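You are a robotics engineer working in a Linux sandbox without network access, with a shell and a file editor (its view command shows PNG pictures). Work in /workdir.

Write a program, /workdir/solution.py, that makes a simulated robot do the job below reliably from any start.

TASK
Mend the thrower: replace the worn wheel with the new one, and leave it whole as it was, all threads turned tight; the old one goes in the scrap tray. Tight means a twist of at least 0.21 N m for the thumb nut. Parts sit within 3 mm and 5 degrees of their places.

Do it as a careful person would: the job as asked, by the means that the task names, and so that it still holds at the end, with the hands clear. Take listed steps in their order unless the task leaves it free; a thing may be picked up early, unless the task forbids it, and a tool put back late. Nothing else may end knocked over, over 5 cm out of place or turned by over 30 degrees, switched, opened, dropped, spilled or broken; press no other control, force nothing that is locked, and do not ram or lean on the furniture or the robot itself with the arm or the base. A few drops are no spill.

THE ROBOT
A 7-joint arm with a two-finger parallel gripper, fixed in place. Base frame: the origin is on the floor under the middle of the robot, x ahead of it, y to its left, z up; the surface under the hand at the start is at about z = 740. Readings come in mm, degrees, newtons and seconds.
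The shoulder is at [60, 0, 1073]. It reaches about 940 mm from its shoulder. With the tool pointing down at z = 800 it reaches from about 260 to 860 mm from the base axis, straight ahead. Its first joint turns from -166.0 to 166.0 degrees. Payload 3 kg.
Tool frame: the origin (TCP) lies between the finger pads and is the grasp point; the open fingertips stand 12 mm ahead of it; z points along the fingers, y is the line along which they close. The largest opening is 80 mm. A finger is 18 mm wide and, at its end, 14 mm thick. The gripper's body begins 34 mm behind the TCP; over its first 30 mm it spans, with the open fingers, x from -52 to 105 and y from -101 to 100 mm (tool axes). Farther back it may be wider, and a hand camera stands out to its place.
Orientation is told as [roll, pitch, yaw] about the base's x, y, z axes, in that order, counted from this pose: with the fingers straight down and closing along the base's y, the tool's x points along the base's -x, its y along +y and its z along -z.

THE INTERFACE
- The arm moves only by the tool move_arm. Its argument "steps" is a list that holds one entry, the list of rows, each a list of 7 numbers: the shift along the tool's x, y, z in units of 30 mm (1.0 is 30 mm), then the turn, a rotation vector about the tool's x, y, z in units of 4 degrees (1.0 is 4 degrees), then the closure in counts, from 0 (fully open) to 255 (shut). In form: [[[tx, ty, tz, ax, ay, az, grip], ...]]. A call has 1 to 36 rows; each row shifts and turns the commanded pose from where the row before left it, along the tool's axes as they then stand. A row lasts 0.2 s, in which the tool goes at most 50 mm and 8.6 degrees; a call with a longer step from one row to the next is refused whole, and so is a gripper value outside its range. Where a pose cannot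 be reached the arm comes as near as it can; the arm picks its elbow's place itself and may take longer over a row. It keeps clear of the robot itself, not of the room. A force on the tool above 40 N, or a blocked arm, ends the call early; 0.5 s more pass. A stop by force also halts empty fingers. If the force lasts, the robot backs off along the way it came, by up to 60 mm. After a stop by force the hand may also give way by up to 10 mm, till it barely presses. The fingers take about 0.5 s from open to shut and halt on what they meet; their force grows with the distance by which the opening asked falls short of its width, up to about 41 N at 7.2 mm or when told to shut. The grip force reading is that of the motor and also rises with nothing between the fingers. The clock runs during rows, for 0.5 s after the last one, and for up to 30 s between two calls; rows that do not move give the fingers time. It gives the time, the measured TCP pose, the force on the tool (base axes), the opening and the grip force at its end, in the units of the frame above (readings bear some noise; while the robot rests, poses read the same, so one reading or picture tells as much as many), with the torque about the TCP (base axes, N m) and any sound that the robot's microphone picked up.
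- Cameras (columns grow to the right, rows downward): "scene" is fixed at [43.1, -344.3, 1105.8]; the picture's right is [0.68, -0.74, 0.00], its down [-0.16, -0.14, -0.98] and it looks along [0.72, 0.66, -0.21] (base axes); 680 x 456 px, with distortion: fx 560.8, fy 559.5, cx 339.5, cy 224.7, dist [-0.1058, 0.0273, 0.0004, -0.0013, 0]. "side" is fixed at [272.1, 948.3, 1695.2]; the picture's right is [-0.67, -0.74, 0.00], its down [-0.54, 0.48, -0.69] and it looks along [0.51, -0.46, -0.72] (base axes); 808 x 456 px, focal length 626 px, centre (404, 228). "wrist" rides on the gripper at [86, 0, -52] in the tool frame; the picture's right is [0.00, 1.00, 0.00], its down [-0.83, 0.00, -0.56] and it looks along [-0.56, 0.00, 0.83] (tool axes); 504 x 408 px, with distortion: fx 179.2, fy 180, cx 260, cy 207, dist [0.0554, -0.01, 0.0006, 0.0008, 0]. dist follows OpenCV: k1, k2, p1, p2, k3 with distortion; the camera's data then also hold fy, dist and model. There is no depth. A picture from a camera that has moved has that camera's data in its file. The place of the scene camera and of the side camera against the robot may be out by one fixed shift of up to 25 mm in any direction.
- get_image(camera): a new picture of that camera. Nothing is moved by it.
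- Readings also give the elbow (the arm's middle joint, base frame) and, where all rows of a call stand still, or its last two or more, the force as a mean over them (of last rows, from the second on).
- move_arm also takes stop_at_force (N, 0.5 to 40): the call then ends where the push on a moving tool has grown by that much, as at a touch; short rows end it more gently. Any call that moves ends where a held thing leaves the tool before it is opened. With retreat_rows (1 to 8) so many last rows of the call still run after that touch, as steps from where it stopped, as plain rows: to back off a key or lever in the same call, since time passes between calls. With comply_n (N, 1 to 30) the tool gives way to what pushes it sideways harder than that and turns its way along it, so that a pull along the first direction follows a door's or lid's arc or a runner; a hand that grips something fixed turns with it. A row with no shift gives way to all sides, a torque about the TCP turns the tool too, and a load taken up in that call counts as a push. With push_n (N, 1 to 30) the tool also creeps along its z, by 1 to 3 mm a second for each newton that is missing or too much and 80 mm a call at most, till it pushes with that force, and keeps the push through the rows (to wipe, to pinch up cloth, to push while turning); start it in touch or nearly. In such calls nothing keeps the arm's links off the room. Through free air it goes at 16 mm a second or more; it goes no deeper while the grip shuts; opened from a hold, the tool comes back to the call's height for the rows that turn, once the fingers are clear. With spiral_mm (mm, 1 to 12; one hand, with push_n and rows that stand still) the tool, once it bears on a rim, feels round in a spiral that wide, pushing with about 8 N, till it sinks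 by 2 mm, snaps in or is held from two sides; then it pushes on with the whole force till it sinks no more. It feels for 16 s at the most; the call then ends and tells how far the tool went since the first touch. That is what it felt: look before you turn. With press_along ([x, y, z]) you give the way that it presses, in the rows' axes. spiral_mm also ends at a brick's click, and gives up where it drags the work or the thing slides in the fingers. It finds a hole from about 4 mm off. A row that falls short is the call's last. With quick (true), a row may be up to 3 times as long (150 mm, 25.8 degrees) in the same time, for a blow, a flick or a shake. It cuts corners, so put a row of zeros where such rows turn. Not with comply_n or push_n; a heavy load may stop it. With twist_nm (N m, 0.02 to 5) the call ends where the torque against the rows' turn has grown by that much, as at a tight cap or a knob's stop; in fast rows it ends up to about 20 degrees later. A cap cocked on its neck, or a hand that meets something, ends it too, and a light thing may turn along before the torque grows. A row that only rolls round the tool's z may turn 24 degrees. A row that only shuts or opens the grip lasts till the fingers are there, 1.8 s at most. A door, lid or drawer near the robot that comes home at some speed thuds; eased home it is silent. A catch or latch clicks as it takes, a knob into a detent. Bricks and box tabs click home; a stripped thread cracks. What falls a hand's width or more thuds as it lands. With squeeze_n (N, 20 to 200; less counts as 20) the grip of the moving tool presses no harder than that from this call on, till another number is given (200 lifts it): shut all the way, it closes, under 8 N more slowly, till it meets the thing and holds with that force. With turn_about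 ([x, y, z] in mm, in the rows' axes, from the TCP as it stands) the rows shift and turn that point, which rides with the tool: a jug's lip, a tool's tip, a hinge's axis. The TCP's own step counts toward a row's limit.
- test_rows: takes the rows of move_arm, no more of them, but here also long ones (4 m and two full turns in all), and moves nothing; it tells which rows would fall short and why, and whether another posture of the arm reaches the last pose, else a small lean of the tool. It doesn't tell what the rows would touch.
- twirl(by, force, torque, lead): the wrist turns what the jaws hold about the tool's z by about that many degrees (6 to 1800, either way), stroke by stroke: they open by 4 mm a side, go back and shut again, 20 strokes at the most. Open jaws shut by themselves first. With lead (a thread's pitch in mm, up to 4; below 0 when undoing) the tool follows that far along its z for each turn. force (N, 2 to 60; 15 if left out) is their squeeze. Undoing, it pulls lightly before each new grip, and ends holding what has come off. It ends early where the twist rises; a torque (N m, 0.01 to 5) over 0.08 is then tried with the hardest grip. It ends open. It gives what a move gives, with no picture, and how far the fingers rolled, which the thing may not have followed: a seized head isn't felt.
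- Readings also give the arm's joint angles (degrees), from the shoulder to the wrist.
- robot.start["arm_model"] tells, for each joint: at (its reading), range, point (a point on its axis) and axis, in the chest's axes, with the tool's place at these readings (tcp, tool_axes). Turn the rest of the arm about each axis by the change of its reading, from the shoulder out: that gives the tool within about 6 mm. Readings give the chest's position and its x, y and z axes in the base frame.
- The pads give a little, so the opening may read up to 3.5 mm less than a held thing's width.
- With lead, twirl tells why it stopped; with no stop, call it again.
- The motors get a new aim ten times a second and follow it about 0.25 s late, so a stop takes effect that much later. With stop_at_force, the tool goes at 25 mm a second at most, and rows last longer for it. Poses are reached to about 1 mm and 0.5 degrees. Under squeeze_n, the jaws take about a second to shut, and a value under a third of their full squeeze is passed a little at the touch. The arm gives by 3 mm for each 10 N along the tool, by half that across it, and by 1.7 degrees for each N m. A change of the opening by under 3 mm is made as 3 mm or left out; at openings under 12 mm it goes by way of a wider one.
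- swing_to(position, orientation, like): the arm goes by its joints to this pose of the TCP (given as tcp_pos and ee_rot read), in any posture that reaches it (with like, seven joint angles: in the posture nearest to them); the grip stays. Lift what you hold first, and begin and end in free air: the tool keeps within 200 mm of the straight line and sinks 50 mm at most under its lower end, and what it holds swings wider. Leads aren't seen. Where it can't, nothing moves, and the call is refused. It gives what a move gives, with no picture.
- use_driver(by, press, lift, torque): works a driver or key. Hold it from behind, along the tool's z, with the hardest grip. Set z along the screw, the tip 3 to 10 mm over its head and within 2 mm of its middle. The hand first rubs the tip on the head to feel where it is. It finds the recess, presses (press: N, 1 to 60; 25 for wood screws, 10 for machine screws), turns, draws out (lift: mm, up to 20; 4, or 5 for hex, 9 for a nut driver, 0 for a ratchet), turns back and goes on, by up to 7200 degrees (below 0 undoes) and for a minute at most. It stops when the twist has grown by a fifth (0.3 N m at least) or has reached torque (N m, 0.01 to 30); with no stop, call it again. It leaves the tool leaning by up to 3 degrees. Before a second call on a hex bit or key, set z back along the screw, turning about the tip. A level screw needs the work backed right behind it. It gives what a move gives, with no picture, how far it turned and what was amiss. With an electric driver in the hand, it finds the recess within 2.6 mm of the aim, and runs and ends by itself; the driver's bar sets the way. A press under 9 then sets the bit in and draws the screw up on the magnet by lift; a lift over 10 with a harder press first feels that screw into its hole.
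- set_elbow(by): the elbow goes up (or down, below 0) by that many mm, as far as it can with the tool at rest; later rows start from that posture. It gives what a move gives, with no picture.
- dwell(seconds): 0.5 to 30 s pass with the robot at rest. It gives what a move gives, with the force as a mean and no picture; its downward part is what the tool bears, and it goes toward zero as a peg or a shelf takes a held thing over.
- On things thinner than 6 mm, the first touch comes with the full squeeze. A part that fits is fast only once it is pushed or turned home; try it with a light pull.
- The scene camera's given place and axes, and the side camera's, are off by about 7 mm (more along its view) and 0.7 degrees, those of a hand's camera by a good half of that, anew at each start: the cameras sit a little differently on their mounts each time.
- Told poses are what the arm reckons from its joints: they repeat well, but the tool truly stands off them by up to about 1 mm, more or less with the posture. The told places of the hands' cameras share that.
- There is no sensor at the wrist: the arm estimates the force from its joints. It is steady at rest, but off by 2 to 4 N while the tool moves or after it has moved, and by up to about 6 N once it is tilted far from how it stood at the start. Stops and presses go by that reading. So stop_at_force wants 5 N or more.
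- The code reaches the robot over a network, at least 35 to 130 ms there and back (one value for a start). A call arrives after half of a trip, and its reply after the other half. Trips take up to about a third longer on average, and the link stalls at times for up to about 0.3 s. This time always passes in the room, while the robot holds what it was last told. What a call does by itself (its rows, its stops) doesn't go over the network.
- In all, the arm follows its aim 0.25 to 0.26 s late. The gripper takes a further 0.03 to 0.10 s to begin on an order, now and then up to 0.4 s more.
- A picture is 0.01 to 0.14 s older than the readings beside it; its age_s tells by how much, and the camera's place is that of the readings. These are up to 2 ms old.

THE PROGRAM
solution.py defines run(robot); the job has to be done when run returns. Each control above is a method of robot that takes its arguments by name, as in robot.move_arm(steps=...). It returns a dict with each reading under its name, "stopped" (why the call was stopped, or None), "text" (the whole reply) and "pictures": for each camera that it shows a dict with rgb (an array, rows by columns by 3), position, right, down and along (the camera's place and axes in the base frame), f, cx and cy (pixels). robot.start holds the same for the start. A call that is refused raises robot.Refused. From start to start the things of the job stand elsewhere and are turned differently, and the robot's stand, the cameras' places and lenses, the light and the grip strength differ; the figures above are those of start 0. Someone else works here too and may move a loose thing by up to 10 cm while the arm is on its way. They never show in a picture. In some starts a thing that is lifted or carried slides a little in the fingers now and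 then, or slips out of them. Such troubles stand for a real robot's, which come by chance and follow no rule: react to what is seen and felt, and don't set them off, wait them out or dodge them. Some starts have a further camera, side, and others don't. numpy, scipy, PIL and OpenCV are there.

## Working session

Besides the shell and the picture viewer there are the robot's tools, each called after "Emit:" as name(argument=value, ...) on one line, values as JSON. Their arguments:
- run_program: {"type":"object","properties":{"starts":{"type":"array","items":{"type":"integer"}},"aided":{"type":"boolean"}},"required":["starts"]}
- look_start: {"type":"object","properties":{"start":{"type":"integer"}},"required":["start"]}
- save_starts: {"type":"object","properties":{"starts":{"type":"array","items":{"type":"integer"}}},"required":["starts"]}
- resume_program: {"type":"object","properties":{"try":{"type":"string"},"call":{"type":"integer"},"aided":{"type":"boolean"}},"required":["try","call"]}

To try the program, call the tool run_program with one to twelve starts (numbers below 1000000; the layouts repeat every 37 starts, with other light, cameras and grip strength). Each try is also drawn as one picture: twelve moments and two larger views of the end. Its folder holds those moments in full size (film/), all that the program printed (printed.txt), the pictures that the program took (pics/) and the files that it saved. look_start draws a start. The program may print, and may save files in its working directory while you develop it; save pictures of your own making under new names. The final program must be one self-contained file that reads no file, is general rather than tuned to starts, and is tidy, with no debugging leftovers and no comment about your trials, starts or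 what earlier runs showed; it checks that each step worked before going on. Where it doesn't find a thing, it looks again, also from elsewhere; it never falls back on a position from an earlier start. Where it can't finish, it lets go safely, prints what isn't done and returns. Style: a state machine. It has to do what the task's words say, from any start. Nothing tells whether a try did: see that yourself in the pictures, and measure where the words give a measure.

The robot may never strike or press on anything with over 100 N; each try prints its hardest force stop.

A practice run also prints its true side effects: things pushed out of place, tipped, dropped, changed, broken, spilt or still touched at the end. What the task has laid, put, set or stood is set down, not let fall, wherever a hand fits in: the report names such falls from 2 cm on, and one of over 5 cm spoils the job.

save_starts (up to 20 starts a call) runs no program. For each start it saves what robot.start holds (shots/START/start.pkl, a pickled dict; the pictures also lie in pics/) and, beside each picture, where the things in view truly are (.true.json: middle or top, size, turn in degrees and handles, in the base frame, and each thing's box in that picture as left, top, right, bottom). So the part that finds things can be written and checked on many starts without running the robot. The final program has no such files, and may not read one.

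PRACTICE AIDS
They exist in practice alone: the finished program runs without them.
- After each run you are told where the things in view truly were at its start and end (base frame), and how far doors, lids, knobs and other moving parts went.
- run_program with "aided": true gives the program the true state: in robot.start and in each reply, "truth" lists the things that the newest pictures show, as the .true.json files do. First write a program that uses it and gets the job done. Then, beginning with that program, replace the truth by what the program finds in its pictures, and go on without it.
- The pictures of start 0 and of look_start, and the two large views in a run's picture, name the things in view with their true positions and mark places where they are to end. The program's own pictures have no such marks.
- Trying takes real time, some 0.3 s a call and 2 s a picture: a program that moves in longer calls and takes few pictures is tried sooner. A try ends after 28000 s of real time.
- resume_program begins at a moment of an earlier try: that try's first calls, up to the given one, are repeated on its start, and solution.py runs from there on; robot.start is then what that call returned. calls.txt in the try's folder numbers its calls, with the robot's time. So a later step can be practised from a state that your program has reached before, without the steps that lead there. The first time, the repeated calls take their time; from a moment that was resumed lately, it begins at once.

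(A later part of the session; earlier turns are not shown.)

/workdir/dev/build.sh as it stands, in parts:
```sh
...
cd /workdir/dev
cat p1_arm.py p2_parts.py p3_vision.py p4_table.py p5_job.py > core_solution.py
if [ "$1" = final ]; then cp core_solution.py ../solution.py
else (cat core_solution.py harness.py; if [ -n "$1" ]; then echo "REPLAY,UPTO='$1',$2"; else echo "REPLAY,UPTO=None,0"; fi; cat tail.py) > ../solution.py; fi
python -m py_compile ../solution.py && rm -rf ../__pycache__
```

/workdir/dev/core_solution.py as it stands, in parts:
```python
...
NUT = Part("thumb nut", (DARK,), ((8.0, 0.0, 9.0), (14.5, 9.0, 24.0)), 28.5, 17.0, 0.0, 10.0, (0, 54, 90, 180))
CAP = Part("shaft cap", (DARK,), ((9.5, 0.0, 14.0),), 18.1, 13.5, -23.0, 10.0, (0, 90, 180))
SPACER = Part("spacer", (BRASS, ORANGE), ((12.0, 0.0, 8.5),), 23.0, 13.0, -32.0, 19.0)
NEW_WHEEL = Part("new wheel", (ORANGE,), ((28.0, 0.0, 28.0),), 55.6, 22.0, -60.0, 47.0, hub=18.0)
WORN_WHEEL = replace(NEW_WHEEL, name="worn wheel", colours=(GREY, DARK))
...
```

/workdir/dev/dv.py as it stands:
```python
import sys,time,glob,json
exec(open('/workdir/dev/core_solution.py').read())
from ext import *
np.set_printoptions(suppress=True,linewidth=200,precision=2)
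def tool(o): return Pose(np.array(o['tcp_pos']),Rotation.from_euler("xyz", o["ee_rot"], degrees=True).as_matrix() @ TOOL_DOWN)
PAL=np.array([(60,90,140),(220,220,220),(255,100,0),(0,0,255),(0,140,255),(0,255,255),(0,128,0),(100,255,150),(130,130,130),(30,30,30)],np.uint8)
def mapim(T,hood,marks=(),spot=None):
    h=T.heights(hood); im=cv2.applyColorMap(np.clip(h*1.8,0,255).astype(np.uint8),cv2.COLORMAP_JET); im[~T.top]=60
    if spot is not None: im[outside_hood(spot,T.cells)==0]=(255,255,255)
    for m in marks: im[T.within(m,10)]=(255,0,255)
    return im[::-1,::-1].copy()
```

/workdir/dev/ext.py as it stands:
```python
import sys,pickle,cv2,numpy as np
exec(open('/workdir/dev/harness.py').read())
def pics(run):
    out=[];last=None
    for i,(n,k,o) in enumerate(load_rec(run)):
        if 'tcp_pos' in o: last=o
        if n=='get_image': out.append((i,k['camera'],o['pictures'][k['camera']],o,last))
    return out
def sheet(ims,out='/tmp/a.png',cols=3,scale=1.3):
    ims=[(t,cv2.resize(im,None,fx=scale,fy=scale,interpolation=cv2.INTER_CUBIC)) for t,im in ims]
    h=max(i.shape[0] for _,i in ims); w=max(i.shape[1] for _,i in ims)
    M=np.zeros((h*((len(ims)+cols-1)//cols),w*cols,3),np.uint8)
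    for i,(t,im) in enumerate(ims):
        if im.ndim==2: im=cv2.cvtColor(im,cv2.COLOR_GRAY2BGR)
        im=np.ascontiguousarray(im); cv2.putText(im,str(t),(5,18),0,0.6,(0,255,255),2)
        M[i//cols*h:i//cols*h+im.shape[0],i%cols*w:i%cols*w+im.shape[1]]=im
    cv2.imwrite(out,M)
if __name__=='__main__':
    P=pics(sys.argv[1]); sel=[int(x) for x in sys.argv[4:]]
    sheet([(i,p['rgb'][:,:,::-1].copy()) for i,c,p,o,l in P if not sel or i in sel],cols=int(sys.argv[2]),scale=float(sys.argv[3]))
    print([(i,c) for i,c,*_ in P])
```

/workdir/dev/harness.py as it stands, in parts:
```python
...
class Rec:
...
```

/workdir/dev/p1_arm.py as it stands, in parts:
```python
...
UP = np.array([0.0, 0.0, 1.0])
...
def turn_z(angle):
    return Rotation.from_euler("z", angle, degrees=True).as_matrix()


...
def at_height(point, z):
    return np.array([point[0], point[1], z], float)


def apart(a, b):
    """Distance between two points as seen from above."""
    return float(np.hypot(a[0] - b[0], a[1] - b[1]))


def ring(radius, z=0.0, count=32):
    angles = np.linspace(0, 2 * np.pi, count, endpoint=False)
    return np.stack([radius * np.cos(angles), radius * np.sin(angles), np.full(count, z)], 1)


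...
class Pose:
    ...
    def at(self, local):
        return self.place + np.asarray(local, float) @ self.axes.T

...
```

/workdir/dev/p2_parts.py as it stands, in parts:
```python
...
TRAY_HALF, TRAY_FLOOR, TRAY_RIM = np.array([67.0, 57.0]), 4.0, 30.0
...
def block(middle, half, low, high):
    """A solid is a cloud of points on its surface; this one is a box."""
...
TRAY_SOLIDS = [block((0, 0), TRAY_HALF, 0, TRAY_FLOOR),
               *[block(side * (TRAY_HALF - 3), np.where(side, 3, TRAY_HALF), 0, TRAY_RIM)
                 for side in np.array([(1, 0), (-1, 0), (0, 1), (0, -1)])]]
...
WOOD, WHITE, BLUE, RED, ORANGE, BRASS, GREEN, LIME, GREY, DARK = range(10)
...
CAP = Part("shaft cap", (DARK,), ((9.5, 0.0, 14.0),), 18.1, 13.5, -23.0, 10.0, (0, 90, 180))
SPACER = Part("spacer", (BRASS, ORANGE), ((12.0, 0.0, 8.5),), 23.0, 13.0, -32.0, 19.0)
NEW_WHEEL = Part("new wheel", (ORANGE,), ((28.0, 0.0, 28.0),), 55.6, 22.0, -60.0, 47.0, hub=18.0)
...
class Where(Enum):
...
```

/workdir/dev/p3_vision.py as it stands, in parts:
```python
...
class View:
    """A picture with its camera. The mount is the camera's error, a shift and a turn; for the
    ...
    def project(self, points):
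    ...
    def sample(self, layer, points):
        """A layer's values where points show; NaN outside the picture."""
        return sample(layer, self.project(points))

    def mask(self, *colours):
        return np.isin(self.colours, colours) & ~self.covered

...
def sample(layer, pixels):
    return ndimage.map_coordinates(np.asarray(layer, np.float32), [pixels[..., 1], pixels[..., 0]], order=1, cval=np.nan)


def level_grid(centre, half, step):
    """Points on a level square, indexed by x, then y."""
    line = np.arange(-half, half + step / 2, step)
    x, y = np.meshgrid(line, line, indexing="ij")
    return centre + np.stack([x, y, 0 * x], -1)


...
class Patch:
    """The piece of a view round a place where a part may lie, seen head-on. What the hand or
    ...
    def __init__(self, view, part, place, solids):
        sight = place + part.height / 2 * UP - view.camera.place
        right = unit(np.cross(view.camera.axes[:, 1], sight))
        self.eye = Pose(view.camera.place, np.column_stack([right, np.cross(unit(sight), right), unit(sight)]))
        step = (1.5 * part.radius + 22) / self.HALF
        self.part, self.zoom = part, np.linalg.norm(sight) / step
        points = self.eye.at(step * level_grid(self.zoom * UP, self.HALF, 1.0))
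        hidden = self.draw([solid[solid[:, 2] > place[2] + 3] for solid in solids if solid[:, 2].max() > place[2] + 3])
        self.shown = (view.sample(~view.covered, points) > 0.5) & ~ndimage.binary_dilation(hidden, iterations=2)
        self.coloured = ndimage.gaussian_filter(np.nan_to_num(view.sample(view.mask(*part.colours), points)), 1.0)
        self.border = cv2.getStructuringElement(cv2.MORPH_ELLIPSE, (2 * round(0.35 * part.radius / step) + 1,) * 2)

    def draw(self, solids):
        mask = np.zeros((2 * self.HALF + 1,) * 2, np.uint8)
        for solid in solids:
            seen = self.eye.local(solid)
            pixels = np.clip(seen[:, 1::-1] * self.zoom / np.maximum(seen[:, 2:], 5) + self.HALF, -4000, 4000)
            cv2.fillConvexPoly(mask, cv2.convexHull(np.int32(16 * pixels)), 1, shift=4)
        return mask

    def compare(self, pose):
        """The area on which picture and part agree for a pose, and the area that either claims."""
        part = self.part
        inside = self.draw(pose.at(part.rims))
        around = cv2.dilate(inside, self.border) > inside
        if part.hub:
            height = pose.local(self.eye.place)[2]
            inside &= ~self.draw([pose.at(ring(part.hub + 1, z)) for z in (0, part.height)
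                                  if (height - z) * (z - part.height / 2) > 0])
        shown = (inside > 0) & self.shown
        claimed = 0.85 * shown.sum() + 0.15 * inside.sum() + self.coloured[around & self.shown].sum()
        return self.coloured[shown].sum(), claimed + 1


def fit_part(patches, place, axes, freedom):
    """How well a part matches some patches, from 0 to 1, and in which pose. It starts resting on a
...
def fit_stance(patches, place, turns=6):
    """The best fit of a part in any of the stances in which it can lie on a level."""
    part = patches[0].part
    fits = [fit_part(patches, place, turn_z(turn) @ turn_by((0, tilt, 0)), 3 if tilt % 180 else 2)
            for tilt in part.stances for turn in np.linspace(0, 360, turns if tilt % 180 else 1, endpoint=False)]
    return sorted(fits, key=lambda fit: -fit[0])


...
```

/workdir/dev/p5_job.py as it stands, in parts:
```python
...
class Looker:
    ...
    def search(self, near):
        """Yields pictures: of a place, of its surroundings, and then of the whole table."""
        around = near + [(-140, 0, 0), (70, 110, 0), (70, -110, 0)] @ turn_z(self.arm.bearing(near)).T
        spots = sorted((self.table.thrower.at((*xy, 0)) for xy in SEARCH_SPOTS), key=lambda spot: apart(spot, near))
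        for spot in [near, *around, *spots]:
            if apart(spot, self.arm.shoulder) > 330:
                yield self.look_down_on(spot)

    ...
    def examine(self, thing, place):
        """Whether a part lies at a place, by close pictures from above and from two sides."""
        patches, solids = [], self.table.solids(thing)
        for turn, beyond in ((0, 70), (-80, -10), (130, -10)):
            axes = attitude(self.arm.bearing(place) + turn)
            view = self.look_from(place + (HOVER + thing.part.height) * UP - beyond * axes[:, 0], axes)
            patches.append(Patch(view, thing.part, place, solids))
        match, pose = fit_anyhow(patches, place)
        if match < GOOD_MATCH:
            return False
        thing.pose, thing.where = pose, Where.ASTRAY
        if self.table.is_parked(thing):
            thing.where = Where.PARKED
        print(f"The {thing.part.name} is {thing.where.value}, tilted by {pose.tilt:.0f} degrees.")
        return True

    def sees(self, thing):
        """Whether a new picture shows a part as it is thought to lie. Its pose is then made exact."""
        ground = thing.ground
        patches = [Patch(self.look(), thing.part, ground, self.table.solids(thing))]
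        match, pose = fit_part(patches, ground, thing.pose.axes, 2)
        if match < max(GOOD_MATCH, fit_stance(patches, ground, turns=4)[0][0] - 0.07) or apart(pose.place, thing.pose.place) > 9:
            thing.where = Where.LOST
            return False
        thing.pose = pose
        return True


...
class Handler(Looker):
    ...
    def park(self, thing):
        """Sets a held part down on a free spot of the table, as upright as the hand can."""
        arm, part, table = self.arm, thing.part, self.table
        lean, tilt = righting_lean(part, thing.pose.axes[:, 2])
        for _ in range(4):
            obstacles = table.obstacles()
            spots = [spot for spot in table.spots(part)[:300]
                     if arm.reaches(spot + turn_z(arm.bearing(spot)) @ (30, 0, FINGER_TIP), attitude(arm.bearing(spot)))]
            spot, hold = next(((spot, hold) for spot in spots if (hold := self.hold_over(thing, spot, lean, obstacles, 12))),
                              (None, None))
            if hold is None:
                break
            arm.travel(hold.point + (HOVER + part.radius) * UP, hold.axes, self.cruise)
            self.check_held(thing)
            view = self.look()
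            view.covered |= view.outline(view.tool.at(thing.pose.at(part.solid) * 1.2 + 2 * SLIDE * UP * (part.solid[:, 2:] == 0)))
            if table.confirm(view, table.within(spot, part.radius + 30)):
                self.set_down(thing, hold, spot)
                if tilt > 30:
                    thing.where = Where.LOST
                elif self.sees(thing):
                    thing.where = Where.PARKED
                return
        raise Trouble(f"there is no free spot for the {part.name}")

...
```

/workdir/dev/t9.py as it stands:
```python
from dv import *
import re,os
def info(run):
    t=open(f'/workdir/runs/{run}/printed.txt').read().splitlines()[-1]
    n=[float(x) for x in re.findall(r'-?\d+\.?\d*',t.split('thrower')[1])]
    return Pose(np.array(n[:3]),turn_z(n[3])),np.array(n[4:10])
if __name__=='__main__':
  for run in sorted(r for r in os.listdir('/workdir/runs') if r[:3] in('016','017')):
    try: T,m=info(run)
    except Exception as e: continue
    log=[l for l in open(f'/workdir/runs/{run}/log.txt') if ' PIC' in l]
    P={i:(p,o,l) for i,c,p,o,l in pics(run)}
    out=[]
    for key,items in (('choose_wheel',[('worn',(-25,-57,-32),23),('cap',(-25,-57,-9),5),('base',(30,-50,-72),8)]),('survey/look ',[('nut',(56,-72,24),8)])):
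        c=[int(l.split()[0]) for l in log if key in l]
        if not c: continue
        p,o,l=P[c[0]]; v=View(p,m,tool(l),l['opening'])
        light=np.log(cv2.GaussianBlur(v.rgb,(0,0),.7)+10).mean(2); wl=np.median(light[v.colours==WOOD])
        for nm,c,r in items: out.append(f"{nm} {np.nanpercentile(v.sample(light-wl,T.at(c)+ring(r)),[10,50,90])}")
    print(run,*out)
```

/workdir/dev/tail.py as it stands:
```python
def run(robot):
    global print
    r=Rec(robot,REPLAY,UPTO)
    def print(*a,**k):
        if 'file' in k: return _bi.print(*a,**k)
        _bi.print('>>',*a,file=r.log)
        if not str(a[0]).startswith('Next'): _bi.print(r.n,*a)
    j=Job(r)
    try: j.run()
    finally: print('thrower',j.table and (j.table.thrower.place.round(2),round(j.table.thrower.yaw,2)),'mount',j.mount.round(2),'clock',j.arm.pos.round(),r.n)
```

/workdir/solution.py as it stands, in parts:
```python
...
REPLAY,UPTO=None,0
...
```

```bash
        lean, low, high = self.turning_range(nut)
        low += 9
        if nut.where is Where.SEATED:
            self.take_nut(nut, attitude(high, lean))
        else:
            self.start_nut(nut, lean, low, high)
        while nut.undone > 30:
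            self.stroke(nut, high, low, lean, -1, TIGHTENING_SQUEEZE)
        arm.run([(self.nut_point(nut), arm.aim_axes, TURNING_GAP)] + arm.sweep(self.nut_point(nut), arm.yaw, low + 40, lean, TURNING_GAP)
                + arm.sweep(self.nut_point(nut), low + 40, low + 9, lean, TURNING_GAP))
        idle, passed = np.mean([self.feel_twist(lean) for _ in range(2)]), 0
        while passed < 2:
            if nut.undone < -1000:
                nut.undone = 0.0
                raise Trouble("a thumb nut does not get tight")
            squeeze = TIGHTENING_SQUEEZE if nut.undone > -500 else FULL_SQUEEZE
            self.stroke(nut, min(high, low + (50 if passed else 100)), low, lean, -1, squeeze)
            twist = self.feel_twist(lean) - idle
            passed = passed + 1 if twist > 1.25 * TIGHT else 0
        print(f"A thumb nut is tight at {twist:.2f} N m.")
        nut.undone = 0.0
        try:
            self.leave_on_seat(nut)
        except Trouble:
            nut.where = Where.SEATED
            raise
        nut.where = Where.TIGHT

    # ------------------------------------------------------------------------ the hood
    def reaches_handle(self, hood):
        handle = hood.at(HANDLE)
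        return all(self.arm.reaches(handle + turn_z(self.arm.bearing(handle)) @ (out, 0, up), hood.axes @ attitude(90))
                   for out, up in ((20, 0), (20, 150), (-90, 0)))

    def lose_hood(self):
        self.hood_held, self.hood_near, self.table.hood = False, self.arm.pos, None

    def take_hood(self):
        """Measures the hood afresh from above its handle, takes hold of that and lifts it clear."""
        arm, table = self.arm, self.table
        for _ in range(5):
            if table.hood is None:
                self.locate_hood()
            expected = table.hood
            arm.travel(expected.at(HANDLE + 90 * UP), expected.axes @ attitude(90), self.cruise, 40)
            table.hood = hood = measure_hood(self.look(), [expected])
            if hood is None:
                self.lose_hood()
            elif np.linalg.norm(hood.place - expected.place) < 10 and hood.angle_to(expected) < 5:
                break
        else:
            raise Trouble("the pictures of the hood do not agree")
        arm.travel(hood.at(HANDLE + 60 * UP), hood.axes @ attitude(90), 0)
        self.lose_hood()
        arm.approach(hood.at(HANDLE), short=4)
        arm.set_gap(0)
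        self.check_hood_held()
        self.hood_held = True
        arm.approach(at_height(arm.aim, table.thrower.place[2] + HANDLE[2] + HOOD_LIFT), force=25)

    def check_hood_held(self):
        if abs(self.arm.opening - HANDLE_WIDTH) > 3.5:
            raise Trouble("the hand does not hold the hood")

    def held_hood(self):
        """The pose of the hood in the hand, where it may have slid or swung."""
        self.check_hood_held()
        view, guesses = self.look(), []
        for swing, slide in ((0, 0), (0, 12), (-18, 5), (18, 5)):
            axes = self.arm.axes @ attitude(90, swing).T
            guesses.append(Pose(self.arm.pos - axes @ (HANDLE + slide * UP), axes))
        rough = tip_hood(view, guesses)
        return fit_hood([view], rough, (10,) * 6) or rough

    def carry_hood(self, goal, above, high=False):
        """Takes the held hood to so far above a pose; a high way leads over the thrower."""
        hood, arm = self.held_hood(), self.arm
        turn = goal.axes @ hood.axes.T
        offset = turn @ (arm.pos - hood.place) + arm.aim - arm.pos
        level = self.table.thrower.place[2] + HOOD_LIFT + offset[2] + 130 * np.sin(np.radians(hood.tilt))
        arm.travel(goal.place + above * UP + offset, turn @ arm.aim_axes, level if high else 0)

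    def release_hood(self, near):
        """Lets go of the hood and measures where it lies."""
        self.check_hood_held()
        self.arm.set_gap(40)
        self.lose_hood()
        self.arm.rise(25, step=12)
        self.arm.rise(65, step=25)
        self.table.hood = measure_hood(self.look(), [near])
        if self.table.hood is None:
            raise Trouble("the hood is not seen where it was set down")

    def park_hood(self):
        spot = self.table.hood_spot
        self.carry_hood(spot, 50, high=True)
        self.carry_hood(spot, 20)
        self.arm.touch_down(self.arm.aim[2] - 20)
        self.release_hood(spot)


# ---------------------------------------------------------------------------- the job
CALIBRATION_VIEWS = [((-35, -25, 95), -55), ((-35, 0, 95), 50), ((-45, -25, 90), 160)]
TRIES = 8                    # of each state


class State(Enum):
    SURVEY = "find the thrower, the new wheel and the scrap tray"
    UNDO_NUTS = "undo the thumb nuts"
    LIFT_HOOD = "lift the hood off"
    GATHER_NUTS = "have the thumb nuts at hand"
    CHOOSE_WHEEL = "tell which wheel is worn"
    PULL_CAP = "pull the shaft cap off"
    TAKE_SPACER = "take the spacer off"
    SCRAP_WHEEL = "put the worn wheel in the scrap tray"
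    FIT_WHEEL = "fit the new wheel"
    FIT_SPACER = "put the spacer back"
    FIT_CAP = "press the shaft cap on"
    FIT_HOOD = "put the hood back"
    FIT_NUTS = "turn the thumb nuts tight"
    INSPECT = "check the finished work"
    DONE = "done"


class Job(Handler):
    """The state machine. Each state has a method that does what is left of its step, checks it
    and names the next state; after a trouble the hand is freed and the state begins again."""

    def __init__(self, robot):
        super().__init__(robot)
        self.nuts, self.stacks = [], []
        self.cap = self.spacer = self.worn_wheel = self.new_wheel = None

    def find_thrower(self):
        """The hood's rough pose and the picture that showed it."""
        level = TABLE_ABOUT + HOOD_TOP
        guesses = [blue_spot(View(picture), level - 25) for picture in self.robot.start["pictures"].values()]
        guesses = [guess for guess in guesses if guess is not None and apart(guess, self.arm.shoulder) < 1000]
        guesses += [self.arm.shoulder + turn_z(bearing) @ (600, 0, 0) for bearing in (30, 75, -15, -60, 120)]
        for guess in guesses:
            for _ in range(2):
                view = self.look_down_on(guess - turn_z(self.arm.bearing(guess)) @ (95, 0, 0), 130)
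                guess = blue_spot(view, level - 10)
                if guess is None:
                    break
                rough = match_hood(view, at_height(guess, level))
                rough = rough and fit_hood([view], rough, (20, 20, 0, 0, 0, 10))
                if rough and apart(rough.place, view.camera.place) < 260:
                    return rough, view
        raise Missing("the thrower is nowhere to be seen")

    def measure_thrower(self):
        """The thrower's exact pose, from pictures that also calibrate the camera and from a touch."""
        arm = self.arm
        rough, overview = self.find_thrower()
        views = [overview] + [self.look_from(rough.at(local), attitude(rough.yaw + yaw)) for local, yaw in CALIBRATION_VIEWS]
        rough = fit_hood(views, rough, (20, 20, 10, 0, 0, 10), self.mount)
        if rough is None:
            raise Trouble("the pictures of the hood do not agree")
        arm.travel(rough.at((-50, -55, FINGER_TIP + 25)), arm.aim_axes, self.cruise, gap=0)
        error = arm.touch_down(rough.place[2] + FINGER_TIP, beyond=20)
        arm.run(arm.line(arm.aim, arm.aim + 20 * UP, 8, gap=WIDE_OPEN))
        thrower = fit_hood(views, Pose(rough.place + error * UP, rough.axes), (20, 20, 0, 0, 0, 10), self.mount)
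        if thrower is None or abs(error) > 18:
            raise Trouble("what the fingers felt does not agree with the pictures")
        return thrower, views

    def survey(self):
        self.mount, self.table = np.zeros(6), None
        thrower, views = self.measure_thrower()
        beside = thrower.at((*SEARCH_SPOTS[0], 0))
        views.append(self.look_down_on(beside, 100))
        table = self.table = Table(thrower, views)
        self.nuts = [Thing.seated(NUT, thrower, xy) for xy in STUDS]
        self.stacks = [[Thing.seated(part, thrower, xy) for part in (CAP, SPACER, NEW_WHEEL)] for xy in SHAFTS]
        self.new_wheel = Thing(NEW_WHEEL, None, Pose(beside, np.eye(3)), Where.LOST)
        table.things = [*self.nuts, *self.stacks[0], *self.stacks[1], self.new_wheel]
        self.locate_tray(beside)
        self.locate(self.new_wheel)
        table.choose_hood_spot(self.reaches_handle)
        return State.UNDO_NUTS

    def undo_nuts(self):
        for nut in self.nuts:
            if nut.where in (Where.SEATED, Where.TIGHT):
                self.unscrew(nut)
            try:
                self.put_aside(nut)
            except Missing as trouble:
                print(f"That has to wait until the hood is off: {trouble}.")
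        return State.LIFT_HOOD

    def hood_is_aside(self):
        table, hood = self.table, self.table.hood
        return (hood.tilt < 2.5 and abs(hood.place[2] - HOOD_HEIGHT - table.z) < 4
                and (apart(hood.place, table.hood_spot.place) < 15
                     or outside_hood(hood, np.vstack(table.solids()[:1] + [table.tray.place] + [
                         thing.ground for thing in table.others()])).min() > 80))

    def lift_hood(self):
        table = self.table
        if table.hood is None:
            self.locate_hood()
        if not self.hood_is_aside():
            for _ in range(3):
                if table.confirm(self.look_down_on(table.hood_spot.place), outside_hood(table.hood_spot, table.cells) < 10):
                    break
                table.choose_hood_spot(self.reaches_handle)
            self.take_hood()
            self.park_hood()
            if not self.hood_is_aside():
                raise Trouble("the hood does not stand on the table")
        table.hood_spot = Pose(at_height(table.hood.place, table.z + HOOD_HEIGHT), turn_z(table.hood.yaw))
        return State.GATHER_NUTS

    def gather_nuts(self):
        for nut in self.nuts:
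            self.put_aside(nut)
        return State.FIT_HOOD if self.new_wheel.where is Where.SEATED else State.CHOOSE_WHEEL

    def choose_wheel(self):
        thrower = self.table.thrower
        view = self.look_from(thrower.at((0, 0, 80)), attitude(thrower.yaw))
        orange = [view.share((ORANGE,), wheel.home + ring(23, NEW_WHEEL.height)) for *_, wheel in self.stacks]
        if min(orange) > 0.2 or max(orange) < 0.4:
            raise Trouble("it is not clear which wheel is worn")
        self.cap, self.spacer, self.worn_wheel = self.stacks[int(np.argmin(orange))]
        self.worn_wheel.part, self.new_wheel.home = WORN_WHEEL, self.worn_wheel.home
        return State.PULL_CAP

    def pull_cap(self):
        if self.cap.where is Where.SEATED:
            self.take_off_shaft(self.cap)
        self.put_aside(self.cap)
        return State.TAKE_SPACER

    def take_spacer(self):
        if self.spacer.where is Where.SEATED:
            self.take_off_shaft(self.spacer)
        self.put_aside(self.spacer)
        return State.SCRAP_WHEEL

    def check_scrapped(self):
        table, wheel = self.table, self.worn_wheel
        view = self.locate_tray(table.tray.place)
        places = [place for place in table.likely_places(view, wheel, table.tray.place)[:2] if table.in_tray(place)]
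        if not places:
            wheel.where = Where.LOST
            return False
        wheel.pose, wheel.where = Pose(places[0], np.eye(3)), Where.SCRAPPED
        return True

    def scrap_wheel(self):
        arm, table, wheel = self.arm, self.table, self.worn_wheel
        if wheel.where is Where.SEATED:
            self.take_off_shaft(wheel)
        else:
            self.fetch(wheel)
        for _ in range(4):
            expected = table.tray
            ground = arm.within_reach(expected.place + (TRAY_FLOOR + FINGER_TIP) * UP, attitude(0)) - FINGER_TIP * UP
            hold = self.hold_over(wheel, ground, 0, table.obstacles(), -3)
            if hold is None or not table.in_tray(ground):
                raise Trouble("the hand cannot get into the scrap tray")
            arm.travel(at_height(hold.point, self.cruise), hold.axes, self.cruise)
            self.check_held(wheel)
            table.tray = find_tray(self.look(), table.z) or expected
            if table.tray is expected:
                self.locate_tray(expected.place)
            elif apart(table.tray.place, expected.place) < 10:
                break
        else:
            raise Trouble("the pictures of the scrap tray do not agree")
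        self.set_down(wheel, hold, ground)
        if not self.check_scrapped():
            raise Trouble("the worn wheel is not seen in the scrap tray")
        return State.INSPECT if self.new_wheel.where is Where.SEATED else State.FIT_WHEEL

    def fit_wheel(self):
        wheel, arm, yaw = self.new_wheel, self.arm, self.table.thrower.yaw
        self.fetch(wheel)
        self.bring_over_seat(wheel, attitude(yaw))
        top = arm.pos + (NEW_WHEEL.height - self.hang(wheel, arm.axes)) * UP
        hub = find_hub(self.look(), top)
        if hub is None or apart(hub[0], top) > 4:
            raise Trouble("the new wheel has slid in the fingers")
        arm.travel(arm.aim, attitude(arm.yaw + np.clip(wrap(yaw - hub[1], 60), -28, 28)), 0)
        self.slip_on(wheel)
        self.leave_on_seat(wheel)
        return State.FIT_SPACER

    def fit_spacer(self):
        self.fetch(self.spacer)
        self.bring_over_seat(self.spacer, attitude(self.table.thrower.yaw))
        self.slip_on(self.spacer)
        self.leave_on_seat(self.spacer)
        return State.FIT_CAP

    def fit_cap(self):
        cap, arm = self.cap, self.arm
        self.fetch(cap)
        self.bring_over_seat(cap, attitude(self.table.thrower.yaw))
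        arm.sounds = ""
        self.slip_on(cap, 1.5)
        for force in (25, 36, 40):
            if "snap" not in arm.sounds:
                arm.creep(arm.aim - 18 * UP, 2, force)
        if "snap" not in arm.sounds:
            raise Trouble("the shaft cap does not snap home")
        self.leave_on_seat(cap)
        return State.FIT_HOOD

    def hood_is_on(self):
        hood, seat = self.table.hood, self.table.thrower
        return hood is not None and np.linalg.norm(hood.place - seat.place) < 2.5 and hood.angle_to(seat) < 1.5

    def fit_hood(self):
        arm, seat = self.arm, self.table.thrower
        if self.table.hood is None:
            self.locate_hood()
        if not self.hood_is_on():
            self.take_hood()
            self.carry_hood(seat, HOOD_LIFT, high=True)
            self.carry_hood(seat, 30)
            for nudge in [(0, 0, 0)] * 2 + list(ring(0.8, count=6)):
                self.carry_hood(Pose(seat.at(nudge), seat.axes), 18)
                arm.touch_down(arm.aim[2] - 18, beyond=6)
                if self.held_hood().place[2] < seat.place[2] + 4:
                    break
                arm.rise(10)
            else:
                raise Trouble("the hood does not go over the studs")
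            self.release_hood(seat)
            if not self.hood_is_on():
                raise Trouble("the hood does not sit on the thrower")
        return State.FIT_NUTS

    def fit_nuts(self):
        try:
            for nut in self.nuts:
                if nut.where is not Where.TIGHT:
                    self.screw_on(nut)
        except Missing as trouble:
            print(f"The hood has to come off again: {trouble}.")
            return State.UNDO_NUTS
        return State.INSPECT

    def inspect(self):
        seat = self.table.thrower
        if not self.check_scrapped():
            return State.SCRAP_WHEEL
        view = self.look_down_on(seat.at((20, 0, 0)), 40)
        hood = measure_hood(view, [seat])
        if (hood is None or apart(hood.place, seat.place) > 3
                or any(view.share(NUT.colours, nut.home + ring(9, NUT.height)) < 0.5 for nut in self.nuts)):
            raise Trouble("the thrower does not look whole")
        return State.DONE

    def recover(self):
        """After a trouble: sets down what is still in the hand, and notes what has left it."""
        arm = self.arm
        held = next((thing for thing in self.table.things if thing.where is Where.HELD), None) if self.table else None
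        grips = arm.gap == 0 and arm.opening > 7 and "left the tool" not in arm.stopped
        if grips and self.hood_held:
            self.park_hood()
        elif grips and held:
            held.width = arm.opening
            self.park(held)
        else:
            if held:
                held.pose, held.where = Pose(arm.pos, np.eye(3)), Where.LOST
            if self.hood_held:
                self.lose_hood()
            self.free_hand()

    def give_up(self):
        """Lets go safely and takes the hand away."""
        arm = self.arm
        try:
            self.recover()
        except (Trouble, self.robot.Refused):
            with suppress(Trouble, self.robot.Refused):
                if arm.gap == 0:
                    arm.touch_down(TABLE_ABOUT)
                self.free_hand()

    def run(self):
        state, entries, troubled = State.SURVEY, dict.fromkeys(State, 0), False
        while state is not State.DONE and entries[state] < TRIES:
            print(f"Next: {state.value}.")
            entries[state] += 1
            try:
                if troubled:
                    self.recover()
                    troubled = False
                state = getattr(self, state.name.lower())()
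            except (Trouble, self.robot.Refused) as trouble:
                print(f"That did not work: {trouble}.")
                entries[state] += 2 * isinstance(trouble, Missing)
                troubled = True
        if state is State.DONE:
            print("The thrower is mended.")
        else:
            self.give_up()
            states = list(State)
            print("Not done: " + "; ".join(step.value for step in states[states.index(state):-1]) + ".")


def run(robot):
    Job(robot).run()
E
python - <<'E'
s=open('p3_vision.py').read()
s=s.replace('''class Patch:''','''def measure_hood(view, guesses):
    """The hood's exact pose in one view, however it lies; or None."""
    return fit_hood([view], tip_hood(view, guesses), (10,) * 6) if guesses else None


class Patch:''').replace('''MOUNT_DOUBT =''','''GOOD_MATCH = 0.68             # of a part's outline with its pixels
MOUNT_DOUBT =''')
open('p3_vision.py','w').write(s)
s=open('tail.py').read()
s=s.replace("print('thrower',j.thrower and (j.thrower.place.round(2),round(j.thrower.yaw,2))","print('thrower',j.table and (j.table.thrower.place.round(2),round(j.table.thrower.yaw,2))")
open('tail.py','w').write(s)
E
./build.sh; grep -c snap ../runs/01[67]_*/log.txt
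```

```text
../runs/016_start0/log.txt:1
../runs/016_start1/log.txt:0
../runs/016_start19/log.txt:0
../runs/016_start20/log.txt:1
../runs/016_start27/log.txt:0
../runs/016_start3/log.txt:1
../runs/017_start1/log.txt:0
../runs/017_start10/log.txt:0
../runs/017_start19/log.txt:1
../runs/017_start25/log.txt:1
../runs/017_start27/log.txt:1
../runs/017_start28/log.txt:1
../runs/017_start29/log.txt:1
../runs/017_start30/log.txt:1
../runs/017_start34/log.txt:1
../runs/017_start36/log.txt:1
../runs/017_start4/log.txt:0
../runs/017_start6/log.txt:1
```

```bash
cd /workdir/dev; cat > t10.py <<'E'
from dv import *
from t9 import info
import os,collections
PARTS={'thumb nut':NUT,'cap':CAP,'spacer':SPACER,'new wheel':NEW_WHEEL,'worn wheel':WORN_WHEEL}
res=collections.defaultdict(list); names=set()
for run in sorted(r for r in os.listdir('/workdir/runs') if r[:3] in('017',)):
    T,m=info(run)
    log=[l for l in open(f'/workdir/runs/{run}/log.txt') if ' PIC' in l]
    P={i:(p,o,l) for i,c,p,o,l in pics(run)}
    for i in [int(l.split()[0]) for l in log if 'fetch/look ' in l or 'park/let_go/look' in l]:
        p,o,l=P[i]; v=View(p,m,tool(l),l['opening'])
        for t in o['truth']:
            names.add(t['name'])
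            part=next((v_ for k,v_ in PARTS.items() if k in t['name']),None)
            c=np.array(t.get('centre') or t.get('top'),float)
            if not part or apart(c,l['tcp_pos'])>12 or t.get('tilt',0)>5: continue
            g=at_height(c,T.place[2]-115)+np.r_[np.random.randn(2)*2,0]
            t0=time.time(); pa=[Patch(v,part,g,[])]; mt,po=fit_part(pa,g,np.eye(3),2); fs=fit_stance(pa,g,4); dt=time.time()-t0
            oth=max(f[0] for f in fs if 10<f[1].tilt<170)
            e=(po.place-c)@turn_z(l['ee_rot'][2])
            res[part.name].append((mt,oth,e[0],e[1],dt))
print(names)
for k,v in res.items():
    v=np.array(v); print(k,len(v),'min',v.min(0),'mean',v.mean(0),'max',v.max(0),'sd',v.std(0),'margin',(v[:,0]-v[:,1]).min().round(2))
E
python t10.py
```

```text
{'scrap tray', 'blue hood', 'ball thrower leaflet', 'shaft cap', 'drive wheel', 'thumb nut', 'worn wheel', 'tennis ball', 'green ball tray', 'new wheel', 'brass spacer', 'thrower scrap'}
thumb nut 42 min [ 0.85  0.87 -0.8  -0.66  0.09] mean [0.87 0.88 0.42 0.2  0.1 ] max [0.9  0.9  1.9  1.22 0.12] sd [0.01 0.01 0.74 0.51 0.01] margin -0.03
shaft cap 20 min [ 0.76  0.8  -1.21 -0.63  0.04] mean [ 0.8   0.83 -0.05  0.22  0.05] max [0.83 0.84 1.8  1.31 0.06] sd [0.02 0.01 0.74 0.57 0.  ] margin -0.06
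spacer 37 min [ 0.85  0.83 -0.69 -1.63  0.04] mean [ 0.89  0.84  0.54 -0.58  0.05] max [0.89 0.86 1.53 0.46 0.06] sd [0.01 0.01 0.58 0.53 0.  ] margin 0.02
worn wheel 1 min [ 0.6   0.63 41.69 41.34  0.1 ] mean [ 0.6   0.63 41.69 41.34  0.1 ] max [ 0.6   0.63 41.69 41.34  0.1 ] sd [0. 0. 0. 0. 0.] margin -0.03
new wheel 13 min [ 0.71  0.37 -1.45 -1.4   0.06] mean [ 0.79  0.39  0.21 -0.44  0.07] max [0.82 0.41 0.89 0.95 0.09] sd [0.03 0.02 0.68 0.61 0.01] margin 0.3
```

```bash
cd /workdir/dev; cat > pv.py <<'E'
def show_patch(view,part,g,solids,poses,pa=None):
    pa=pa or Patch(view,part,g,solids); step=np.linalg.norm(g+part.height/2*UP-view.camera.place)/pa.zoom
    px=view.project(pa.eye.at(step*level_grid(pa.zoom*UP,pa.HALF,1.0))).astype(np.float32)
    im=cv2.remap(view.rgb[:,:,::-1].copy(),px[...,0],px[...,1],cv2.INTER_CUBIC).clip(0,255).astype(np.uint8)
    m=np.dstack([pa.coloured*255,pa.coloured*255,np.maximum(pa.coloured*255,~pa.shown*120)]).clip(0,255).astype(np.uint8)
    out=[]
    for a in (im,m):
        a=cv2.resize(a,None,fx=3,fy=3,interpolation=cv2.INTER_CUBIC)
        for pose,col in zip(poses,[(0,255,0),(255,0,255)]):
            d=cv2.resize(pa.draw(pose.at(part.rims)),None,fx=3,fy=3,interpolation=cv2.INTER_NEAREST)
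            if a is not im or 1: cv2.drawContours(a,cv2.findContours(d,cv2.RETR_LIST,cv2.CHAIN_APPROX_NONE)[0],-1,col,1) if len(out) else None
        out.append(a.transpose(1,0,2).copy())
    return out
E
cat > t11.py <<'E'
from dv import *
from t9 import info
exec(open('pv.py').read())
PARTS={'thumb nut':NUT,'cap':CAP,'spacer':SPACER,'new wheel':NEW_WHEEL,'worn wheel':WORN_WHEEL}
ims=[]
for run in ('017_start27','017_start29','017_start10'):
    T,m=info(run)
    log=[l for l in open(f'/workdir/runs/{run}/log.txt') if ' PIC' in l]
    P={i:(p,o,l) for i,c,p,o,l in pics(run)}; done=set()
    for i in [int(l.split()[0]) for l in log if 'fetch/look ' in l]:
        p,o,l=P[i]; v=View(p,m,tool(l),l['opening'])
        for t in o['truth']:
            part=next((v_ for k,v_ in PARTS.items() if k in t['name']),None)
            c=np.array(t.get('centre') or t.get('top'),float)
            if not part or apart(c,l['tcp_pos'])>12 or t.get('tilt',0)>5 or part.name in done: continue
            done.add(part.name)
            g=at_height(c,T.place[2]-115)
            pa=[Patch(v,part,g,[])]; mt,po=fit_part(pa,g,np.eye(3),2); fs=[f for f in fit_stance(pa,g,4) if 10<f[1].tilt<170][0]
            a,b=show_patch(v,part,g,[],[po,fs[1]]); ims+=[(i,a),('%.2f %.2f'%(mt,fs[0]),b)]
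sheet(ims,cols=6,scale=1)
E
python t11.py
```

```text
(no output)
```

View /tmp/a.png

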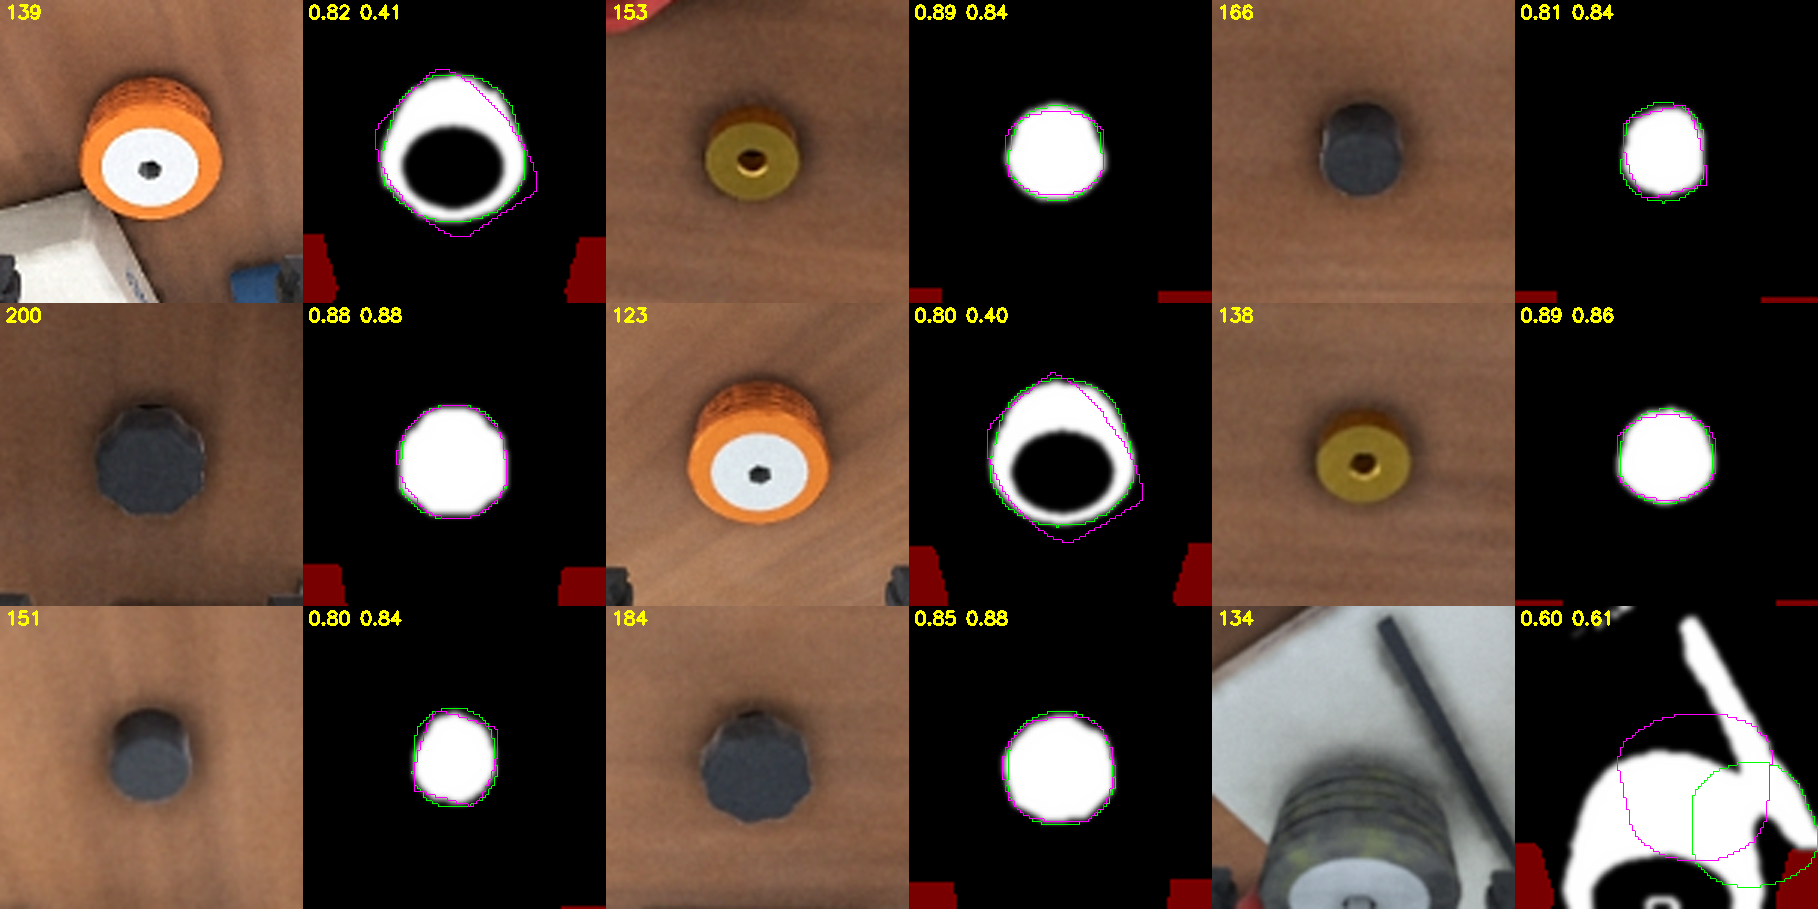

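```bash
cd /workdir/dev; cat > t10.py <<'E'
from dv import *
from t9 import info
import os,collections
PARTS={'thumb nut':NUT,'cap':CAP,'spacer':SPACER,'new wheel':NEW_WHEEL}
res=collections.defaultdict(list)
for run in sorted(r for r in os.listdir('/workdir/runs') if r[:3] in('017',)):
    T,m=info(run)
    log=[l for l in open(f'/workdir/runs/{run}/log.txt') if ' PIC' in l]
    P={i:(p,o,l) for i,c,p,o,l in pics(run)}
    for i in [int(l.split()[0]) for l in log if 'fetch/look ' in l]:
        p,o,l=P[i]; v=View(p,m,tool(l),l['opening'])
        for t in o['truth']:
            part=next((v_ for k,v_ in PARTS.items() if k in t['name']),None)
            c=np.array(t.get('centre') or t.get('top'),float)
            if not part or apart(c,l['tcp_pos'])>12 or t.get('tilt',0)>5: continue
            g=at_height(c,T.place[2]-115)+np.r_[np.random.randn(2)*2,0]
            pa=Patch(v,part,g,[]); row=[]
            for dr,dh in ((0,0),(.4,0),(.8,0),(1.2,0),(.4,.8),(.8,.8),(1.2,.8),(.8,1.6)):
                pa.part=replace(part,drums=tuple((r-dr,a,b-dh) for r,a,b in part.drums)); row.append(fit_part([pa],g,np.eye(3),2)[0])
            res[part.name].append(row)
for k,v in res.items(): print(k,len(v),(np.mean(v,0)*100).round(1),(np.min(v,0)*100).round(1))
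E
python t10.py; grep -h -m1 -o "shaft cap \[[^]]*\]" ../runs/017_start27/log.txt; python - <<'E'
import sys; sys.path.insert(0,'/workdir/dev')
from ext import *
seen=set()
for i,c,p,o,l in pics('017_start27'):
    for t in o['truth']:
        if t['name'] not in seen: seen.add(t['name']); print(t)
E
```

```text
new wheel 11 [78.8 79.7 80.  79.5 79.8 79.6 78.6 78.8] [70.4 71.4 71.9 71.5 71.3 71.2 70.5 70.2]
spacer 25 [88.5 86.7 83.9 80.1 85.5 82.2 78.3 80.4] [84.2 82.1 80.4 77.6 81.1 78.5 75.7 76.3]
shaft cap 9 [79.8 82.9 85.1 85.5 84.5 86.  85.8 86.7] [77.1 80.5 83.1 84.3 82.4 84.4 84.8 85.5]
thumb nut 18 [87.2 88.2 88.2 87.3 88.8 88.3 86.9 88.2] [84.7 86.2 86.9 85.3 87.2 87.4 84.4 86.8]
shaft cap [700.0, 407.0, 839.0]
{'name': 'drive wheel', 'centre': [700.0, 407.0, 809.0], 'size': [56.0, 56.0, 28.0], 'yaw': -90.0, 'tilt': 0, 'foot_top_z': [795.0, 823.0]}
{'name': 'brass spacer', 'centre': [700.0, 407.0, 827.0], 'size': [24.0, 24.0, 9.0], 'yaw': -90.0, 'tilt': 0, 'foot_top_z': [823.0, 832.0]}
{'name': 'new wheel', 'centre': [608.0, 226.0, 754.0], 'size': [56.0, 56.0, 28.0], 'yaw': -91.0, 'tilt': 0, 'foot_top_z': [740.0, 768.0]}
{'name': 'blue hood', 'centre': [725.0, 350.0, 831.0], 'size': [204.0, 164.0, 96.0], 'yaw': -90.0, 'tilt': 0, 'foot_top_z': [783.0, 879.0]}
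{'name': 'thumb nut', 'centre': [781.0, 422.0, 867.0], 'size': [30.0, 30.0, 24.0], 'yaw': -90.0, 'tilt': 0, 'foot_top_z': [855.0, 879.0]}
{'name': 'thrower scrap', 'top': [690.0, 79.0, 744.0], 'size': [134.0, 114.0], 'yaw': -49.0}
{'name': 'scrap tray', 'centre': [690.0, 79.0, 755.0], 'size': [140.0, 120.0, 30.0], 'yaw': -49.0, 'tilt': 0, 'foot_top_z': [740.0, 770.0]}
{'name': 'tennis ball', 'centre': [1040.0, -50.0, 776.0], 'size': [65.0, 65.0, 65.0], 'yaw': -90.0, 'tilt': 0, 'foot_top_z': [744.0, 809.0]}
{'name': 'green ball tray', 'centre': [1075.0, -90.0, 765.0], 'size': [260.0, 190.0, 50.0], 'yaw': -90.0, 'tilt': 0, 'foot_top_z': [740.0, 790.0]}
{'name': 'worn wheel', 'centre': [700.0, 293.0, 809.0], 'size': [56.0, 56.0, 28.0], 'yaw': -90.0, 'tilt': 0, 'foot_top_z': [795.0, 823.0]}
{'name': 'shaft cap', 'centre': [700.0, 407.0, 839.0], 'size': [19.0, 19.0, 14.0], 'yaw': -90.0, 'tilt': 0, 'foot_top_z': [832.0, 846.0]}
{'name': 'ball thrower leaflet', 'centre': [999.0, 734.0, 873.0], 'size': [420.0, 193.0, 265.0], 'yaw': -96.0, 'tilt': 0, 'foot_top_z': [740.0, 1005.0]}
```

```bash
cd /workdir/dev; python - <<'E'
s=open('p2_parts.py').read()
s=s.replace("block(side * (TRAY_HALF - 3), np.where(side, 3, TRAY_HALF), 0, TRAY_RIM)","block(side * TRAY_HALF, np.where(side, 3, TRAY_HALF), 0, TRAY_RIM)").replace("((12.0, 0.0, 8.5),)","((12.0, 0.0, 9.0),)")
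open('p2_parts.py','w').write(s)
s=open('p3_vision.py').read()
s=s.replace('''        self.coloured = ndimage.gaussian_filter(np.nan_to_num(view.sample(view.mask(*part.colours), points)), 1.0)
''','''        coloured = view.sample(view.mask(*part.colours), points) > 0.5
        if part.colours == (DARK,):          # the blur of the picture eats into dark things
            coloured = ndimage.binary_dilation(coloured)
        self.coloured = ndimage.gaussian_filter(np.float32(coloured), 0.7)
''').replace("ring(part.hub + 1, z)","ring(part.hub + 2.5, z)")
open('p3_vision.py','w').write(s)
s=open('p5_job.py').read()
s=s.replace("if match < max(GOOD_MATCH, fit_stance(patches, ground, turns=4)[0][0] - 0.07) or apart(pose.place, thing.pose.place) > 9:","if match < GOOD_MATCH or apart(pose.place, thing.pose.place) > 9:")
s=s.replace("((0, 70), (-80, -10), (130, -10))","((0, 70), (-80, -30), (130, -30))")
s=s.replace("                if tilt > 30:\n","                if tilt > 2:\n")
s=s.replace('''            self.park(held)
        else:''','''            self.park(held)
            held.where = Where.LOST
        else:''')
open('p5_job.py','w').write(s)
s=open('tail.py').read()
s='''class Dropper:
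    """dev only: lets held things go at random points of their way"""
    def __init__(s,robot,start):
        s._r=robot; s.Refused=robot.Refused; s.start=robot.start; s.job=None
        s.rng=np.random.default_rng(start+SEED); s.plan=list(DROPS.get(start,[])); s.cur=None; s.count={}
    def __getattr__(s,n): return getattr(s._r,n)
    def move_arm(s,steps,**k):
        j=s.job; held=j.table and next((t for t in j.table.things if t.where is Where.HELD),None)
        name='hood' if j.hood_held else held.part.name.split()[-1 if 'wheel' not in held.part.name else 0] if held else None
        if name is None or j.arm.gap!=0: s.cur=None
        elif s.cur is None:
            s.count[name]=s.count.get(name,0)+1; s.cur=name
            s.left=next((p[2] for p in s.plan if p[0]==name and p[1]==s.count[name]),1e9)
        if s.cur and 'push_n' not in k:
            rows=steps[0]
            for i,row in enumerate(rows):
                s.left-=30*np.linalg.norm(row[:3])
                if s.left<0 and row[6]>254:
                    s.left=1e9; g=float(np.clip(255*(1-(j.arm.opening+7)/80),0,255))
                    part=rows[:i]+[r[:6]+[g] for r in rows[i:i+2]]+[[0]*6+[g]]*2
                    o=s._r.move_arm(steps=[part],**k); o=dict(s._r.move_arm(steps=[[[0]*6+[255]]]))
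                    o['stopped']='stopped: the held thing left the tool; the commanded pose is now the measured one'
                    print('INJECTED DROP',name,o['tcp_pos']); return o
        return s._r.move_arm(steps=steps,**k)
'''+s.replace("    r=Rec(robot,REPLAY,UPTO)\n","    import re as _re\n    m=_re.search(r'start(\\d+)',_os.getcwd()); robot=Dropper(robot,int(m.group(1)) if m else -1)\n    r=Rec(robot,REPLAY,UPTO)\n").replace("    j=Job(r)\n","    j=robot.job=Job(r); print('cwd',_os.getcwd())\n")
open('tail.py','w').write(s)
s=open('build.sh').read()
s=s.replace("cat tail.py","cat drops.py tail.py")
open('build.sh','w').write(s)
E
cat > drops.py <<'E'
SEED=0
DROPS={5:[('cap',1,120)],7:[('nut',1,80),('spacer',1,120)],8:[('hood',1,160)],9:[('worn',1,130),('new',1,250)],11:[('nut',2,200),('cap',2,200)],12:[('hood',2,330)]}
E
./build.sh; python t10.py
```

```text
new wheel 11 [84.9 86.2 86.7 86.5 86.8 86.9 85.7 86.2] [76.  76.9 77.7 77.7 77.4 77.8 76.3 76.5]
spacer 25 [91.6 89.8 86.7 82.5 88.6 84.9 80.4 82.7] [87.9 85.1 82.4 79.8 83.4 80.5 77.6 78.8]
shaft cap 9 [87.8 89.1 88.4 85.8 89.8 88.3 84.5 87.1] [85.3 87.  86.5 83.2 87.8 86.6 81.6 84.4]
thumb nut 18 [90.9 89.8 87.7 84.6 89.3 86.6 83.3 85.3] [89.9 87.1 83.6 79.5 85.9 82.3 78.2 81.2]
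```

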